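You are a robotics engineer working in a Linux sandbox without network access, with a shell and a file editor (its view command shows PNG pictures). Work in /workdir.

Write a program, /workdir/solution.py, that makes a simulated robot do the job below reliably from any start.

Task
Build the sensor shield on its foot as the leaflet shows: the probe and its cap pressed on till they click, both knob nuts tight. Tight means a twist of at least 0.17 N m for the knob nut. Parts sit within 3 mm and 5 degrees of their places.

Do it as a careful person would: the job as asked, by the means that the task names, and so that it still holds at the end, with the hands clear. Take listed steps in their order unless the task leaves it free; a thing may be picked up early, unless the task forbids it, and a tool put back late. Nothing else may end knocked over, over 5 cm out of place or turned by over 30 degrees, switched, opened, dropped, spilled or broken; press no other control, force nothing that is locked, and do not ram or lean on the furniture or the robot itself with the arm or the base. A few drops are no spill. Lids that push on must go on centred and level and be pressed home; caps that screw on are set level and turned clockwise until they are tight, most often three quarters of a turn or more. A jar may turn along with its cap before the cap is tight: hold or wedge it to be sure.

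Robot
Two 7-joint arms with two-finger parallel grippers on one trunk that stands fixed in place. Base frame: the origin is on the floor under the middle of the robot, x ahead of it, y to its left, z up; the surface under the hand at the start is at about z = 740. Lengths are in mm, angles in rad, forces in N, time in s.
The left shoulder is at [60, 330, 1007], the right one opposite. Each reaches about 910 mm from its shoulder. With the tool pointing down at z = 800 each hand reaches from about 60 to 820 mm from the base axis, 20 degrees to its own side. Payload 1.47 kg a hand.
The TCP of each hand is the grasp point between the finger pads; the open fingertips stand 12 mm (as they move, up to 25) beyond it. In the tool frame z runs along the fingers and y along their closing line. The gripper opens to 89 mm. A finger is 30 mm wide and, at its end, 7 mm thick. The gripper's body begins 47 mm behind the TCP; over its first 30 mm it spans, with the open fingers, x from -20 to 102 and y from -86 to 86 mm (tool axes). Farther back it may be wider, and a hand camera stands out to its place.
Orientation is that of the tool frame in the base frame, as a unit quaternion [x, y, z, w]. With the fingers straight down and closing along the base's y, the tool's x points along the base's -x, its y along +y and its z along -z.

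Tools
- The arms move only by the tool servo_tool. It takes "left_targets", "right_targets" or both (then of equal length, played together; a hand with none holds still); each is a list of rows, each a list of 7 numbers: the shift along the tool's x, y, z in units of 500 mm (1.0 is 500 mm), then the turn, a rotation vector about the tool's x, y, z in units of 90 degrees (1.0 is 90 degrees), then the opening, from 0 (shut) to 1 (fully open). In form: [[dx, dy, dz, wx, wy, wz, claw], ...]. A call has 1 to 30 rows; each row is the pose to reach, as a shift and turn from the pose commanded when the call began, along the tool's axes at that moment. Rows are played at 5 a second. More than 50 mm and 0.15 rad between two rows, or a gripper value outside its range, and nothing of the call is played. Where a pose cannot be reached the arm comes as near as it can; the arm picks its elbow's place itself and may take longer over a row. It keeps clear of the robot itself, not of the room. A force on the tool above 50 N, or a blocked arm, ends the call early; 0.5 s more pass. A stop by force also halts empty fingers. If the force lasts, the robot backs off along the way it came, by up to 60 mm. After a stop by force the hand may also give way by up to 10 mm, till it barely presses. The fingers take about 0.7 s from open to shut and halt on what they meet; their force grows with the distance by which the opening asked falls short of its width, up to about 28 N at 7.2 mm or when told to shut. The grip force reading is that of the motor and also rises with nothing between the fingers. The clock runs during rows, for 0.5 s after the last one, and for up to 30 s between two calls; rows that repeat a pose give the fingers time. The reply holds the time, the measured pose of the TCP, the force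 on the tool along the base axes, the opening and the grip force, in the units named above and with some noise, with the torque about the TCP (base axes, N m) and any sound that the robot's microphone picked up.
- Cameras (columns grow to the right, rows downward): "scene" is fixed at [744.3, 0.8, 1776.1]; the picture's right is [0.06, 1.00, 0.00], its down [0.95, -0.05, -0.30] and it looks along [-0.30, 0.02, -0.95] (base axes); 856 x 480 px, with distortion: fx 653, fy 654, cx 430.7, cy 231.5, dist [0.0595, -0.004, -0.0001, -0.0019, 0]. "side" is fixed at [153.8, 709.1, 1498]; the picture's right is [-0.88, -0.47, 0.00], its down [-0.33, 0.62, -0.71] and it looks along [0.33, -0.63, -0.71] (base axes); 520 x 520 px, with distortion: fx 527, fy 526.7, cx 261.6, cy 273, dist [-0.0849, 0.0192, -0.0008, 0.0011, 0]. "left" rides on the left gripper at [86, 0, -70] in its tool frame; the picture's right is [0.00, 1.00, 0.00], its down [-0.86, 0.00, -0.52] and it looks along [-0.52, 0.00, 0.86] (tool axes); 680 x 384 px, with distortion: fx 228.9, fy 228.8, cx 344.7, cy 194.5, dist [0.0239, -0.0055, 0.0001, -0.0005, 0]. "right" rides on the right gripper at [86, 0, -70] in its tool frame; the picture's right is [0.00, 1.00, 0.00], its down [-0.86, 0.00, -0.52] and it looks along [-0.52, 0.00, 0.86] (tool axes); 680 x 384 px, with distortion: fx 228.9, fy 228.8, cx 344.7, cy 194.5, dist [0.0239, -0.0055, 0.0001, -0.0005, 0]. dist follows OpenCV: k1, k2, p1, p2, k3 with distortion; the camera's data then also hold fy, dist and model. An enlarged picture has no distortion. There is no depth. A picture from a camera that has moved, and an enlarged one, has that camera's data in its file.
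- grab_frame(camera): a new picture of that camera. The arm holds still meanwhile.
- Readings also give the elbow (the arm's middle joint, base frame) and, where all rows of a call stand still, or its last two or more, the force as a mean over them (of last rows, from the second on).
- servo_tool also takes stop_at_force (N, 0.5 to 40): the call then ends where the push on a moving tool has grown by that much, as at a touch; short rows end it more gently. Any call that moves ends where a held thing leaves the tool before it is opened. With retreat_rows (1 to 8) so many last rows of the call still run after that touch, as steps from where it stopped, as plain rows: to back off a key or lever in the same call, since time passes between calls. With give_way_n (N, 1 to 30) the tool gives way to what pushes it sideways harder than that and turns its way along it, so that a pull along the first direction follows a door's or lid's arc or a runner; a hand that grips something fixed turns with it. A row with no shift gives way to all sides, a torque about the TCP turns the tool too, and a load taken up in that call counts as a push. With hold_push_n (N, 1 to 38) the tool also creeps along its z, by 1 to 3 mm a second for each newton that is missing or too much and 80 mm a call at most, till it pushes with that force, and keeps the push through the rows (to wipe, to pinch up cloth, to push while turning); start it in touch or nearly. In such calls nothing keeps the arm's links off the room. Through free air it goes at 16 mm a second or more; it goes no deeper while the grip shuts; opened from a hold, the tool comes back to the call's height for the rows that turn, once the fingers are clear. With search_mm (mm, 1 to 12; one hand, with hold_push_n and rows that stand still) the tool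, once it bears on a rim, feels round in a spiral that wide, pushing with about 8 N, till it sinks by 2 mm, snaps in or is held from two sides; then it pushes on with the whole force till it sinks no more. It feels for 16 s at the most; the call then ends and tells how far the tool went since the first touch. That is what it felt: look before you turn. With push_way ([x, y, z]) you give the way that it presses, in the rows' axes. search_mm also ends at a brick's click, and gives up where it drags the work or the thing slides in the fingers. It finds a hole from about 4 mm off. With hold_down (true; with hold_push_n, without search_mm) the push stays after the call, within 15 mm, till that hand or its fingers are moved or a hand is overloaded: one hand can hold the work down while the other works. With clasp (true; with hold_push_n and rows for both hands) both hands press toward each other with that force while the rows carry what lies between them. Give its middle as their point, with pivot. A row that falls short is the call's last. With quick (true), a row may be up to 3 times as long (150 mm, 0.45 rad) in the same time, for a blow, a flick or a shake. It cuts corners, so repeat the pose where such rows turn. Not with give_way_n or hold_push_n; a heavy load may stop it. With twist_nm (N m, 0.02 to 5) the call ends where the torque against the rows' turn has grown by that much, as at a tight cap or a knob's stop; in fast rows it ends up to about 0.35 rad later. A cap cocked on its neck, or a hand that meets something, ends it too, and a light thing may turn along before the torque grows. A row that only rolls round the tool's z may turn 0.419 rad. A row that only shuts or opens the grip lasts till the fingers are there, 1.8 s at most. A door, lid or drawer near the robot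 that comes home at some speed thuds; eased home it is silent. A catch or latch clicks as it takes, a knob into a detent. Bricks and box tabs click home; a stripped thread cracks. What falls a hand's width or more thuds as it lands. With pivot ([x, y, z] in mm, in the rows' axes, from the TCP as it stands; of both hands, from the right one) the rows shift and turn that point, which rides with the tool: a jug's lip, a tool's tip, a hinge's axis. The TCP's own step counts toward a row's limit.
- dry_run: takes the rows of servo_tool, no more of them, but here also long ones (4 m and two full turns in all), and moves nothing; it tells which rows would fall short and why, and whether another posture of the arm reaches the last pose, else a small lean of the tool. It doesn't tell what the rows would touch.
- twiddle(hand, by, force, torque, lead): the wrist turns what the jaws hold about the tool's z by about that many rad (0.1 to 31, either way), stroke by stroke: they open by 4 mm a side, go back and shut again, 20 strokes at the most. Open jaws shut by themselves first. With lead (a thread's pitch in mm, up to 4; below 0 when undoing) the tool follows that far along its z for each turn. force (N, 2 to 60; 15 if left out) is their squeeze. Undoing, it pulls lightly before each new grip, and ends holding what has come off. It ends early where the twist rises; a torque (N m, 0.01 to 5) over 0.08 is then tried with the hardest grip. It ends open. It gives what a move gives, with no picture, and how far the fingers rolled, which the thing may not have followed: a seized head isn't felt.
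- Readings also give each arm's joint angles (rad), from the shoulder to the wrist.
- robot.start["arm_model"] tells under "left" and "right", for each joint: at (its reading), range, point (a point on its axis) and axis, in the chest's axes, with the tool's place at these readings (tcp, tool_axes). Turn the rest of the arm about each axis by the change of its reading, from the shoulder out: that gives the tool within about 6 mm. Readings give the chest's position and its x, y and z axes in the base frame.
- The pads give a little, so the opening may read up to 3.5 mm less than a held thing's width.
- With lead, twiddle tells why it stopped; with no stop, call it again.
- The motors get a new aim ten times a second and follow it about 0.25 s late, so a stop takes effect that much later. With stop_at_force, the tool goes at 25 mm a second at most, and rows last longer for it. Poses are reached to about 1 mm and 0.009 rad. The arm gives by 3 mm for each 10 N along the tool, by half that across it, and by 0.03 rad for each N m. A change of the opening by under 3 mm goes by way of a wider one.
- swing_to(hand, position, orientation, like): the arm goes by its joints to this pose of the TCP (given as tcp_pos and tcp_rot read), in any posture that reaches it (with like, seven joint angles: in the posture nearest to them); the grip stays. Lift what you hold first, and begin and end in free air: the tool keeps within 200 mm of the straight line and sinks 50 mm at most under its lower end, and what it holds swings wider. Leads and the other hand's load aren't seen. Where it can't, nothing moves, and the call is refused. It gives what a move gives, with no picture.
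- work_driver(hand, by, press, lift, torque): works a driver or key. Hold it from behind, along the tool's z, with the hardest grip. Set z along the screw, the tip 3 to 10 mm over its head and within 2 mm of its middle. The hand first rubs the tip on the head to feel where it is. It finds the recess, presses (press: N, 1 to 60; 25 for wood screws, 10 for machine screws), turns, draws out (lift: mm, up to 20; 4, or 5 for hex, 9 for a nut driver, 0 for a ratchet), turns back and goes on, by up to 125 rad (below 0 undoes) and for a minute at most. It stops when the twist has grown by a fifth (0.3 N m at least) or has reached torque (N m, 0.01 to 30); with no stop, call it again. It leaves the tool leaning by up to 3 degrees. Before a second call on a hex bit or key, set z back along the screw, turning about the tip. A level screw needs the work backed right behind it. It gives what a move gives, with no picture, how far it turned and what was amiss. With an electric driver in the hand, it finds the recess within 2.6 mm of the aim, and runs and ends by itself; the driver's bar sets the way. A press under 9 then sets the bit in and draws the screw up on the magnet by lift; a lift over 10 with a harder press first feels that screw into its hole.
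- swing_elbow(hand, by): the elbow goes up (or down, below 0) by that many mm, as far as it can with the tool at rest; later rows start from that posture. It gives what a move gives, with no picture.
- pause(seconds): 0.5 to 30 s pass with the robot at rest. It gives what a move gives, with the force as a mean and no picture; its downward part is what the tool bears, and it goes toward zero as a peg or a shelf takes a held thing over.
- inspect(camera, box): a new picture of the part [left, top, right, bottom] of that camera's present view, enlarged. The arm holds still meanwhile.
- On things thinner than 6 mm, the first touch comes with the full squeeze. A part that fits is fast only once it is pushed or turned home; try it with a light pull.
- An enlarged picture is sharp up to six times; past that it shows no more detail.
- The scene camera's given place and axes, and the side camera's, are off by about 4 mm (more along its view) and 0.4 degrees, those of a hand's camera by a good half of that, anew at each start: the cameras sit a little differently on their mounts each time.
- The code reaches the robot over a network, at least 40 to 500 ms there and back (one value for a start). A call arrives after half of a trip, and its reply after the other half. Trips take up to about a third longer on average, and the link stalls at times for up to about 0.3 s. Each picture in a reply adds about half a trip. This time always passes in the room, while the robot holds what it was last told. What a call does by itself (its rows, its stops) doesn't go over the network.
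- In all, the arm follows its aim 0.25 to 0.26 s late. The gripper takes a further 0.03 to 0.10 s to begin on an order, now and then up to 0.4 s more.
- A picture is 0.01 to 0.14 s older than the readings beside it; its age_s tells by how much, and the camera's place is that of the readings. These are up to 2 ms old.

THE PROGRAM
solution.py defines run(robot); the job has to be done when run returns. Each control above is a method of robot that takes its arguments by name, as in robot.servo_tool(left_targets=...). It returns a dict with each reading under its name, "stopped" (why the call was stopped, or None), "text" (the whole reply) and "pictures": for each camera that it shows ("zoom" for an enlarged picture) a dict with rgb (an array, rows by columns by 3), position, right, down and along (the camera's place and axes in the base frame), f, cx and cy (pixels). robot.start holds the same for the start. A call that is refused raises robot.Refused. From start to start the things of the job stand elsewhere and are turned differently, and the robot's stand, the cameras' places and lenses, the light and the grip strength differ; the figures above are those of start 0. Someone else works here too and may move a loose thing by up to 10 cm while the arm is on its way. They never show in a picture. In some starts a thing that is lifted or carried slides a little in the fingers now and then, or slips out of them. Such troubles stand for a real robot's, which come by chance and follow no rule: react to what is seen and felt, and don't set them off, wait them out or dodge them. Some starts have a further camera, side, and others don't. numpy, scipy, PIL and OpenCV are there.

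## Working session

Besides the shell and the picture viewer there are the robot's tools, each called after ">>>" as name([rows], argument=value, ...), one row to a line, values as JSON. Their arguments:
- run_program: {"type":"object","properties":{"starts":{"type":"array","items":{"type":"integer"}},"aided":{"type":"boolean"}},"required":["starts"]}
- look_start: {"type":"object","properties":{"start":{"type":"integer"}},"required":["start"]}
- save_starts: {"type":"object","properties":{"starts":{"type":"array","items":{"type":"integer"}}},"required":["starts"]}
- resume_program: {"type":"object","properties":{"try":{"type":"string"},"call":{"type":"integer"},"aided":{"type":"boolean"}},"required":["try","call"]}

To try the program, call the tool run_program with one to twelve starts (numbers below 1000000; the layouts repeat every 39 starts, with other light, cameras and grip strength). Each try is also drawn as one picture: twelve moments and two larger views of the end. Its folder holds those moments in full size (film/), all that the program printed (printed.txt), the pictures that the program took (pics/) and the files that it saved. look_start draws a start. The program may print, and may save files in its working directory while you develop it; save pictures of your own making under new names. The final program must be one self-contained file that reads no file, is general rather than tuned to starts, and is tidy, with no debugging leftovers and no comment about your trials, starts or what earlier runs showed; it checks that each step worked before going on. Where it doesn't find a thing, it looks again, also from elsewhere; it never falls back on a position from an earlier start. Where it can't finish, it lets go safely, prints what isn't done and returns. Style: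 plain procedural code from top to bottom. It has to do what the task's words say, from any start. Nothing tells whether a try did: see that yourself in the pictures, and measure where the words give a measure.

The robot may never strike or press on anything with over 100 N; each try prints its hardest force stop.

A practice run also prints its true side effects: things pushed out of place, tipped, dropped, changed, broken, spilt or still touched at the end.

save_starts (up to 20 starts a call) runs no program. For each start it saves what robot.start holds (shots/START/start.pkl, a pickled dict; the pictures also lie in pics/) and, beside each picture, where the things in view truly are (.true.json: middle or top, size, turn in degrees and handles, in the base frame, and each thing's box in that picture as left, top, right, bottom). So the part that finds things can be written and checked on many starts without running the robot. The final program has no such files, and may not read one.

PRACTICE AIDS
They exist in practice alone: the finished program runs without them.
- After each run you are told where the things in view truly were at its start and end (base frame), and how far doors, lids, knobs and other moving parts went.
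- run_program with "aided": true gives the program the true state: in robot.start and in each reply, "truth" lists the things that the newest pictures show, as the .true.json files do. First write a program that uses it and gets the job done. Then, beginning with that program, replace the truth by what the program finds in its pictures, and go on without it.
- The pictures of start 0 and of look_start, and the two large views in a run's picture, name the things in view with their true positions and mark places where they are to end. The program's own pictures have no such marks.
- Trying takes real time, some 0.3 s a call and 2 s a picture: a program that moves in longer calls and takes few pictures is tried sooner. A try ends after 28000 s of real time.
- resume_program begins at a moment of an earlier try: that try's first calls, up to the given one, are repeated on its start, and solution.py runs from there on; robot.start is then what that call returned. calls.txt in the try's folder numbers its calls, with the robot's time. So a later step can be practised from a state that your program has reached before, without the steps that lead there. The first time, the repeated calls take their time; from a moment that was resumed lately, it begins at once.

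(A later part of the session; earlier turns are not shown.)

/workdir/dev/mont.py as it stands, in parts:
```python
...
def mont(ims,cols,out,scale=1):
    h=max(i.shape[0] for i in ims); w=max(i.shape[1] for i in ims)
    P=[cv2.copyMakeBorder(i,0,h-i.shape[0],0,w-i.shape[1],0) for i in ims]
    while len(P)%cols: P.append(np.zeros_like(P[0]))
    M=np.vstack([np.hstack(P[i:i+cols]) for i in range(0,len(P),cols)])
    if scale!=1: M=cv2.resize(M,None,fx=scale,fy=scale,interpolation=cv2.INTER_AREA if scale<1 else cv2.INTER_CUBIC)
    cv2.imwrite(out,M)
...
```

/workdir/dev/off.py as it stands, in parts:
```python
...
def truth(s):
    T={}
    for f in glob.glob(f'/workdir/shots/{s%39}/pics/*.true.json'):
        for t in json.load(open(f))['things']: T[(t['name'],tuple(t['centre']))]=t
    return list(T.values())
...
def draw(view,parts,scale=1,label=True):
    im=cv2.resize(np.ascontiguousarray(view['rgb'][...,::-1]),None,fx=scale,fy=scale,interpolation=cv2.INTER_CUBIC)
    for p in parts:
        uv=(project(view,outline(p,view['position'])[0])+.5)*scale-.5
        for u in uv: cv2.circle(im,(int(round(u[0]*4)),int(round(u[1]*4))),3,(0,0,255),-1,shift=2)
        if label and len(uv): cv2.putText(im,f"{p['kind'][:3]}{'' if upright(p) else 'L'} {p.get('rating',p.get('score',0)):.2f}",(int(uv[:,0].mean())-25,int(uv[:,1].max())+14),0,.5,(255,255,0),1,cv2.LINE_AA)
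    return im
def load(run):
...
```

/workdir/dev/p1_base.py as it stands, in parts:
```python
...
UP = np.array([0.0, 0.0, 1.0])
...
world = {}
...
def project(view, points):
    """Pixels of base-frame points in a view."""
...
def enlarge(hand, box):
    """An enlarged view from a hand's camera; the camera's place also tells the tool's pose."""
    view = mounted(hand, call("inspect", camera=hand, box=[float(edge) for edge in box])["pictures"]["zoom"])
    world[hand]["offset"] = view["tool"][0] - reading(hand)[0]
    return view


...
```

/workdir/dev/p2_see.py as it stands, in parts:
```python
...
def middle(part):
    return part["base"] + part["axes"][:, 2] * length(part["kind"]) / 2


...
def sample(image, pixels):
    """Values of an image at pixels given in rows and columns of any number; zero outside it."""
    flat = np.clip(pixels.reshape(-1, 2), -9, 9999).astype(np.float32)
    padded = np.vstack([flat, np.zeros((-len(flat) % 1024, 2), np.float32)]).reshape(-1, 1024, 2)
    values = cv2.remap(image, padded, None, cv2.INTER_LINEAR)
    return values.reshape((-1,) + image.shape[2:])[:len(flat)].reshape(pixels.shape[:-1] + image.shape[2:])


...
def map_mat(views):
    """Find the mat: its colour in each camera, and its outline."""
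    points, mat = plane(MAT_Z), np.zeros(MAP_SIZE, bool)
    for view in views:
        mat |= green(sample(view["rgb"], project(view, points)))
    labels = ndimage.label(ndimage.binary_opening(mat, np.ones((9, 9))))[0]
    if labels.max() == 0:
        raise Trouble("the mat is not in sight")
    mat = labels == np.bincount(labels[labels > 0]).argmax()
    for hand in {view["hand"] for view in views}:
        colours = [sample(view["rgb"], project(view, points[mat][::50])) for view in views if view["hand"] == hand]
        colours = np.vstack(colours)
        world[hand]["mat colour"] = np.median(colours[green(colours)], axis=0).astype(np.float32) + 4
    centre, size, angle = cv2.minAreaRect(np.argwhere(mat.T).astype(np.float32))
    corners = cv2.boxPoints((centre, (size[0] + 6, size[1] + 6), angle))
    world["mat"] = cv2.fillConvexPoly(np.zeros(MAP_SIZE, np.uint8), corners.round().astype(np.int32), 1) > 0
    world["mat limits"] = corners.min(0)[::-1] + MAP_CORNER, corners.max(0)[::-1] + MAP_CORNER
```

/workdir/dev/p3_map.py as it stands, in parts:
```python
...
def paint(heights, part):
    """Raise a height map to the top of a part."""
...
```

```bash
cd /workdir; for s in 18 24 37 21; do cut -c1-300 runs/013_start$s/o.txt; done; cat > /tmp/k.py <<'EOF'
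exec(open('/workdir/dev/off.py').read())
names={'shield spacer':'spacer','louvre ring':'ring','shield roof':'roof','temperature probe':'probe'}
ims=[]
for s in (18,24,37,21):
    V=load(f'runs/013_start{s}')
    g=world['ground'].copy()
    for p in world['parts']+world['built']+world['rods']: paint(g,p)
    ims.append(cv2.applyColorMap(np.clip(np.sqrt(g-740)*16,0,255).astype(np.uint8),cv2.COLORMAP_JET)[100:1000])
    E=[min((middle(p)-T['centre'] for p in world['parts']),key=np.linalg.norm) for T in truth(s)]
    print(s,len(world['parts']),np.mean(E,0),np.abs(E).max(0))
mont(ims,2,'/tmp/a.png',.5)
V=load('runs/013_start18');f=world['built'][0]
mont([draw(v,[dict(f,kind='socket',base=f['base']+23*UP)]+world['rods'],1,False) for v in V if v['tag']=='foot_views'],3,'/tmp/b.png',.8)
EOF
python3 /tmp/k.py
```

```text
calibrate t60 c26 v11 left 6 mount [ 1.12 -0.3   2.78 -0.04 -0.7   0.53] foot [630.83  20.04 751.15] 90.07
calibrate t84 c39 v17 right 6 mount [ 0.26  0.25 -1.93 -1.16 -0.25 -2.78] foot [629.9   21.91 749.53] 89.98
take_stock t84 c39 v17 cap [439.5 146.7 753.5] 0.47 | nut [ 461.7 -173.8  760. ] 0.52 | nutL175 [ 791.1 -236.6  751.6] 0.42 | probeL180 [ 427.  -133.8  748. ] 0.27 | ring [686.2 335.  763. ] 0.49 | ring [686.2 184.8 763. ] 0.46 | ring [536.  185.2 763. ] 0.45 | ring [535.9 335.4 763. ] 0.46 | roof [
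real 166 sim [84.3, 39]
calibrate t63 c26 v11 left 6 mount [ 0.88  0.04  4.06 -0.12  2.06  3.25] foot [529.12  70.24 750.94] 89.90
calibrate t88 c39 v17 right 6 mount [ 2.71 -0.04  0.53  1.3   1.18 -0.3 ] foot [530.54  69.5  750.33] 89.99
take_stock t88 c39 v17 cap [356.4 -93.3 764.5] 0.57 | nut [ 706.6 -173.7  749. ] 0.50 | nutL139 [ 373.5 -348.9  751.6] 0.28 | probeL177 [324.2 -16.4 748. ] 0.29 | ring [584.  385.2 763. ] 0.48 | ring [433.8 234.7 763. ] 0.46 | ring [434.1 384.9 763. ] 0.46 | ring [584.2 234.3 763. ] 0.45 | roof [ 57
real 173 sim [88.1, 39]
calibrate t68 c26 v11 left 6 mount [-0.48 -0.35  0.56 -3.61 -1.47  1.72] foot [629.8  171.01 750.75] 90.01
calibrate t90 c35 v15 right 4 mount [0.62 1.7  1.82 1.3  0.63 0.08] foot [629.14 169.59 750.27] 90.03
take_stock t90 c35 v15 cap [548.1  98.1 764.5] 0.60 | nut [593.4 -14.  760. ] 0.52 | nut [ 656.4 -267.5  749. ] 0.51 | probe [530.5  14.8 775. ] 0.30 | ring [684.9 486.2 763. ] 0.45 | ring [534.7 485.9 763. ] 0.44 | ring [684.9 336.  763. ] 0.44 | ring [535.  336.5 763. ] 0.41 | roof [680.5   0.8 76
real 183 sim [89.6, 35]
calibrate t60 c26 v11 left 6 mount [ 1.15  0.04  0.64 -0.19  2.23 -0.32] foot [479.29 -30.71 751.42] 89.95
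calibrate t86 c39 v17 right 6 mount [ 0.25 -2.01 -2.14  1.12  1.2  -4.6 ] foot [481.12 -30.47 750.14] 90.15
take_stock t86 c39 v17 cap [ 608.4 -162.7  764.5] 0.53 | nut [ 308.6 -199.5  760. ] 0.53 | nut [ 652.1 -298.8  749. ] 0.50 | probe [ 307.1 -236.1  775. ] 0.34 | ring [533.6 284.1 763. ] 0.47 | ring [533.5 133.8 763. ] 0.45 | ring [376.8 110.6 763. ] 0.44 | ring [384.  284.1 763. ] 0.44 | roof [ 519.
real 173 sim [86.2, 39]
18 20 [1.03 0.16 0.02] [1.38 0.4  0.25]
24 19 [-1.1   0.06  0.08] [1.75 0.69 1.  ]
37 19 [-0.05  1.11  0.02] [0.67 1.48 0.25]
21 20 [-0.79 -1.23  0.02] [1.47 1.89 0.25]
```

View /tmp/a.png

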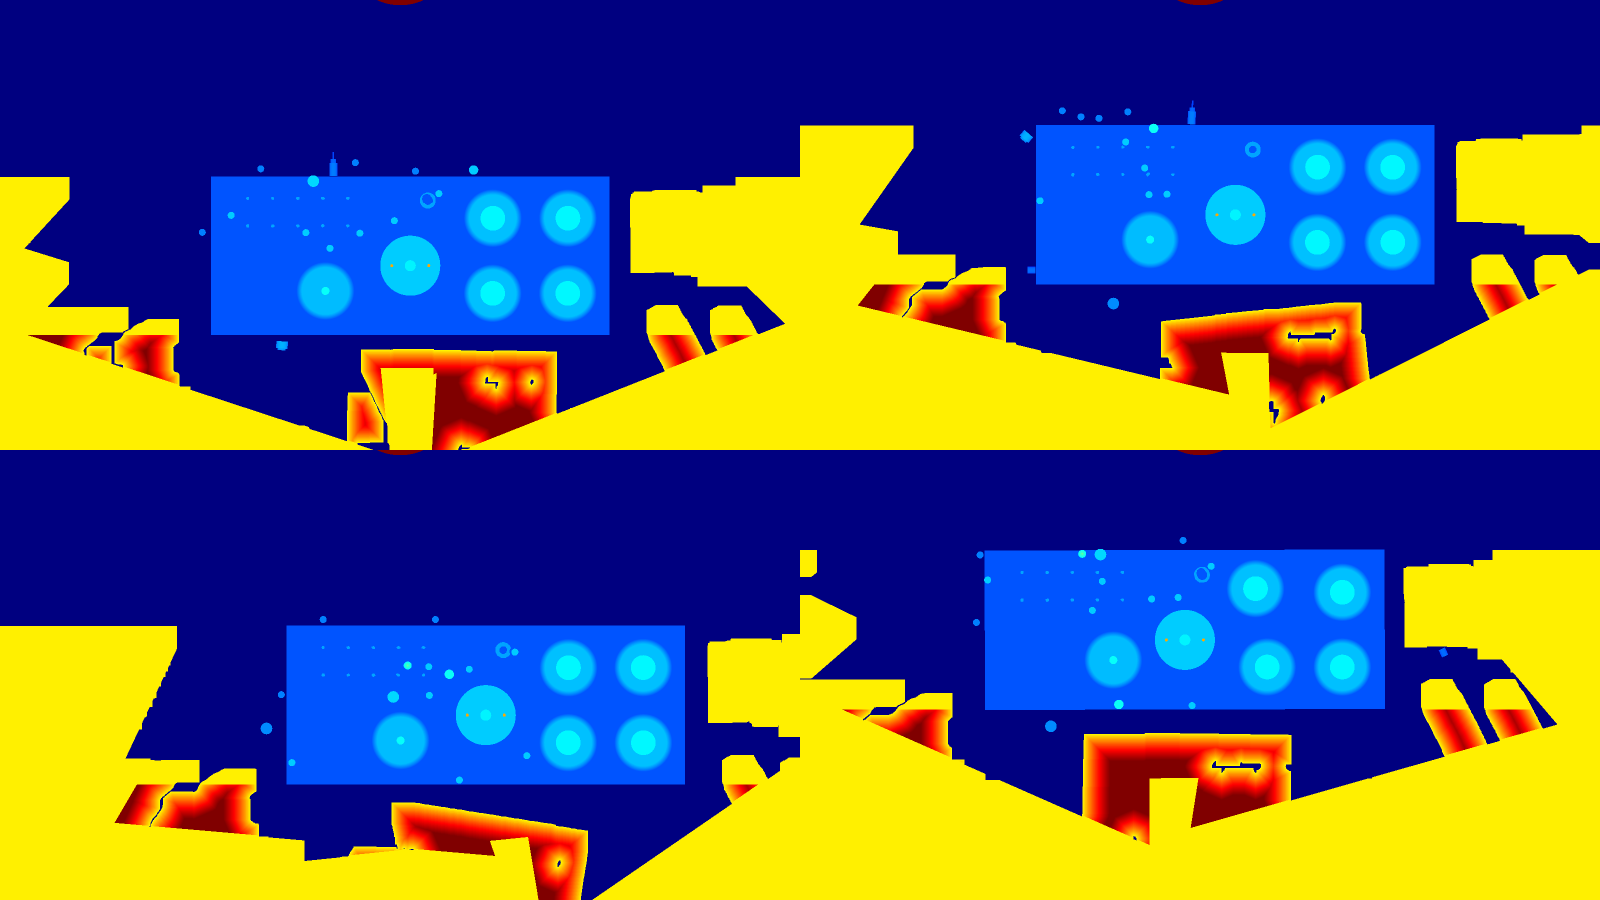

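View /tmp/b.png

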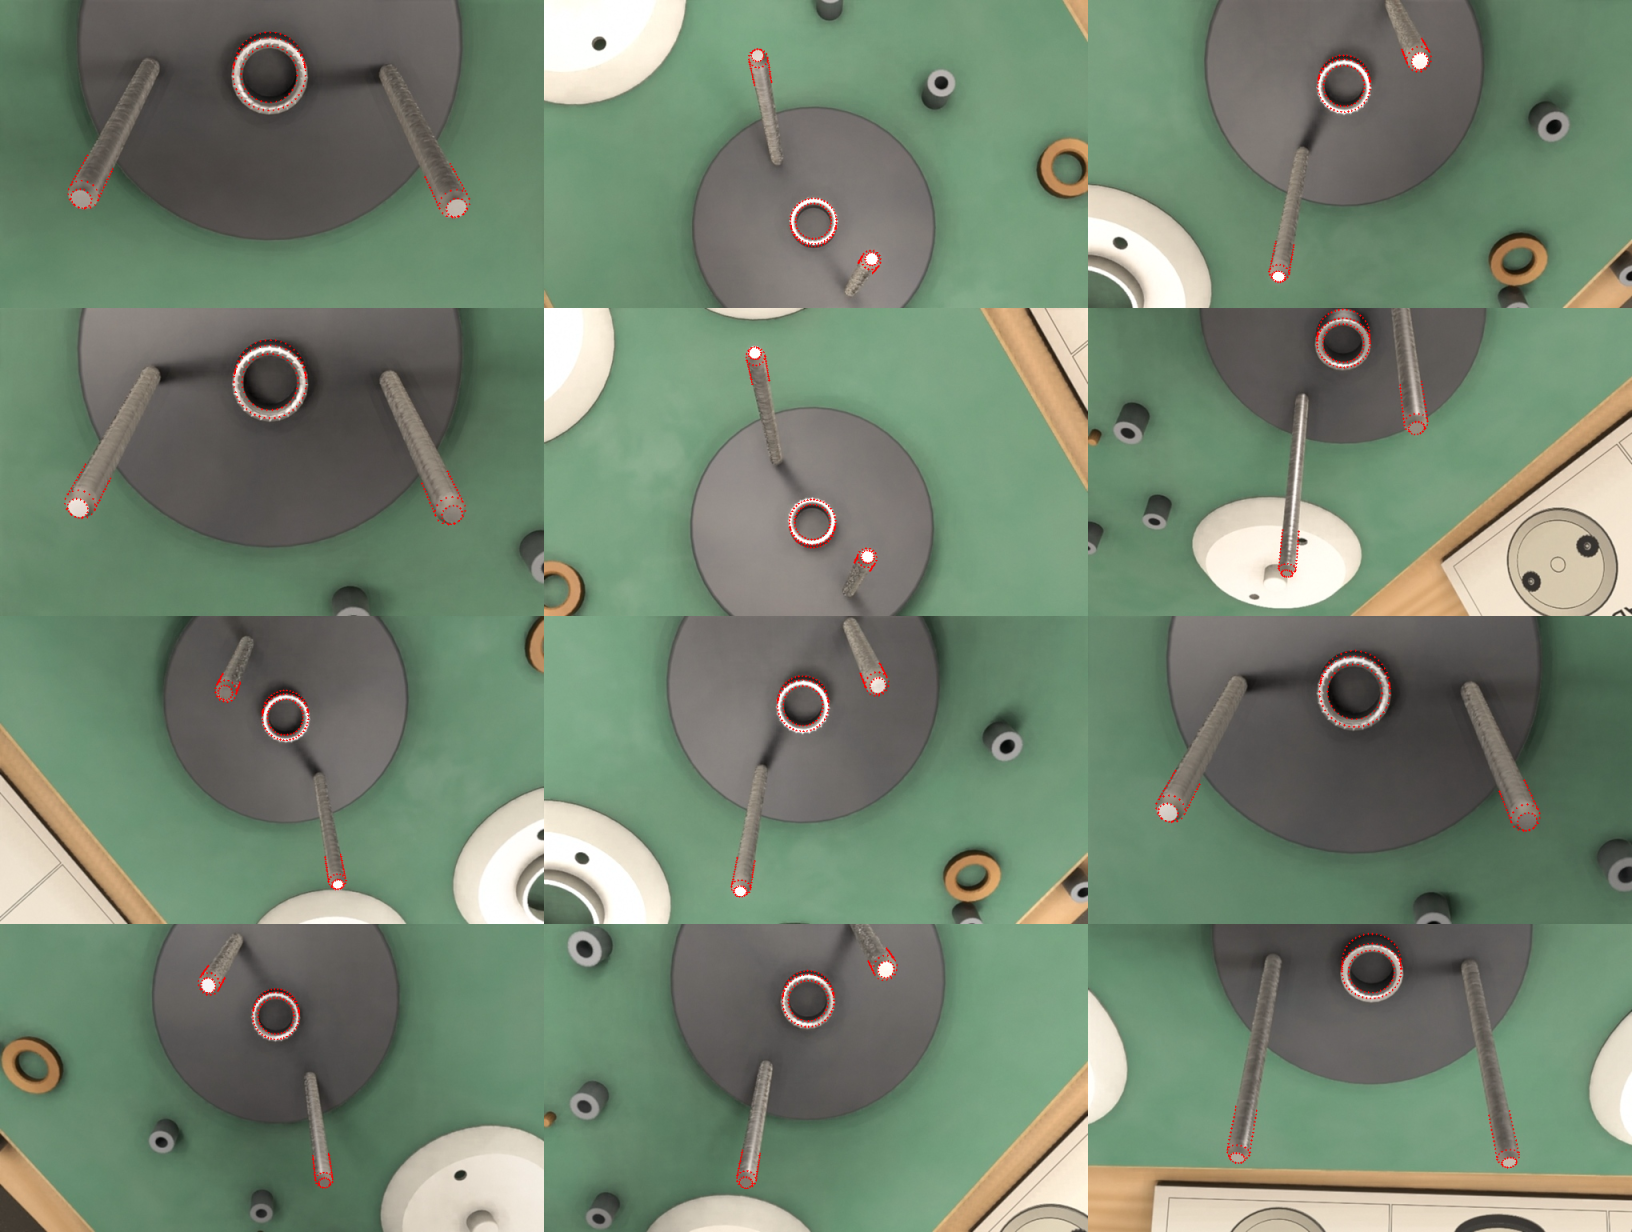

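```bash
cd /workdir; cat > /tmp/k.py <<'EOF'
exec(open('/workdir/dev/off.py').read())
ims=[]
for s in (18,24,37,21):
    V=load(f'runs/013_start{s}')
    v=V[1];tone = np.log((cv2.GaussianBlur(v["rgb"].astype(np.float32), (0, 0), 1.2) + 4) / world[v["hand"]]["mat colour"])
    red, blue = tone[..., 0] - tone[..., 1] - 0.30, tone[..., 2] - tone[..., 1] - 0.18
    warm=0.66 * red - 0.75 * blue
    a=v['rgb'][...,::-1].copy();b=np.zeros_like(a);b[warm>.15]=(255,0,0);b[warm>.2]=(0,255,0);b[warm>.24]=(0,255,255);b[warm>.28]=(0,0,255);b[warm>.48]=255
    ims+=[a,b]
mont(ims,4,'/tmp/a.png',.6)
EOF
python3 /tmp/k.py
```

```text
(no output)
```

View /tmp/a.png

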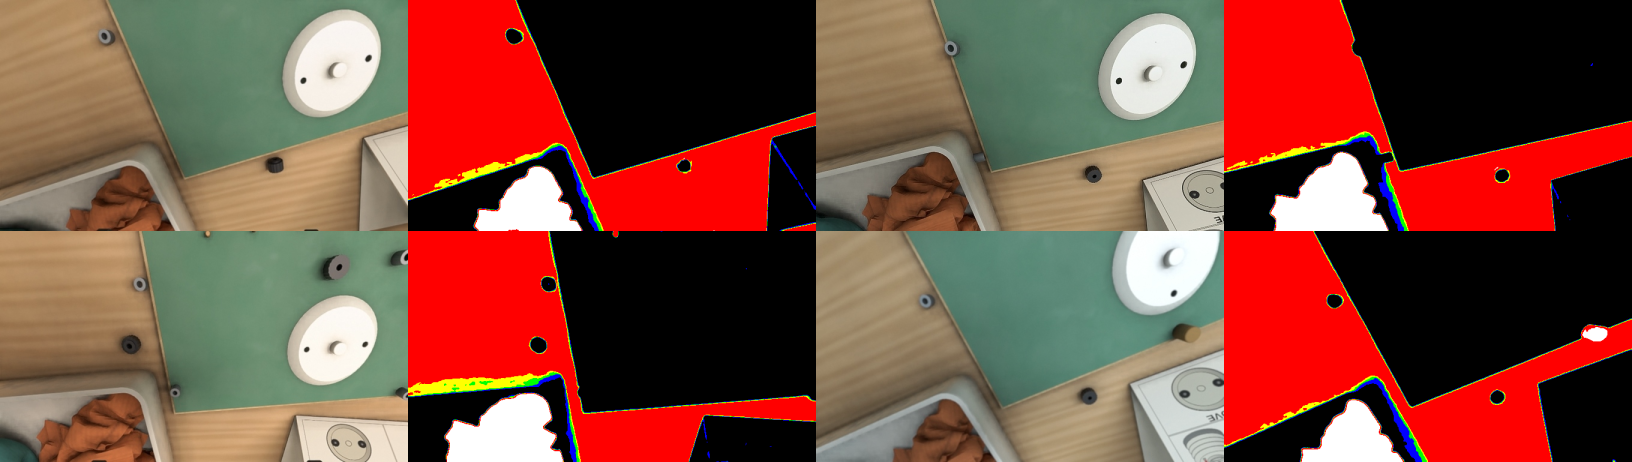

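```bash
cd /workdir; cat > /tmp/k.py <<'EOF'
exec(open('/workdir/dev/off.py').read())
V=load('runs/013_start24');st=world['robot'].start['pictures']
def mv(p): return dict(p,axes=np.column_stack([p['right'],p['down'],p['along']]))
views=[V[1],mv(st['right']),mv(st['scene'])]
ims=[]
for z in (740,800,820,840):
    x,y=np.mgrid[520:760:.6,-480:-270:.6];P=np.dstack([x,y,x*0+z])
    for v in views:
        im=np.ascontiguousarray(sample(v['rgb'],project(v,P))[...,::-1])
        for k in range(540,760,40): cv2.line(im,(0,int((k-520)/.6)),(400,int((k-520)/.6)),(0,0,255));cv2.putText(im,str(k),(0,int((k-520)/.6)),0,.4,(255,0,0))
        for k in range(-460,-270,40): cv2.line(im,(int((k+480)/.6),0),(int((k+480)/.6),400),(0,0,255));cv2.putText(im,str(k),(int((k+480)/.6),10),0,.4,(255,0,0))
        ims.append(im)
ims=[ims[i*3+j] for j in range(3) for i in range(4)]
mont(ims,4,'/tmp/a.png');print([v['position'] for v in views],world['mat limits'])
EOF
python3 /tmp/k.py
```

```text
[array([ 525.44, -241.68, 1070.9 ]), array([ 376.9, -327.1, 1086.4]), array([ 354.3, -882.7, 1077. ])] (array([ 350., -328.]), array([668., 468.]))
```

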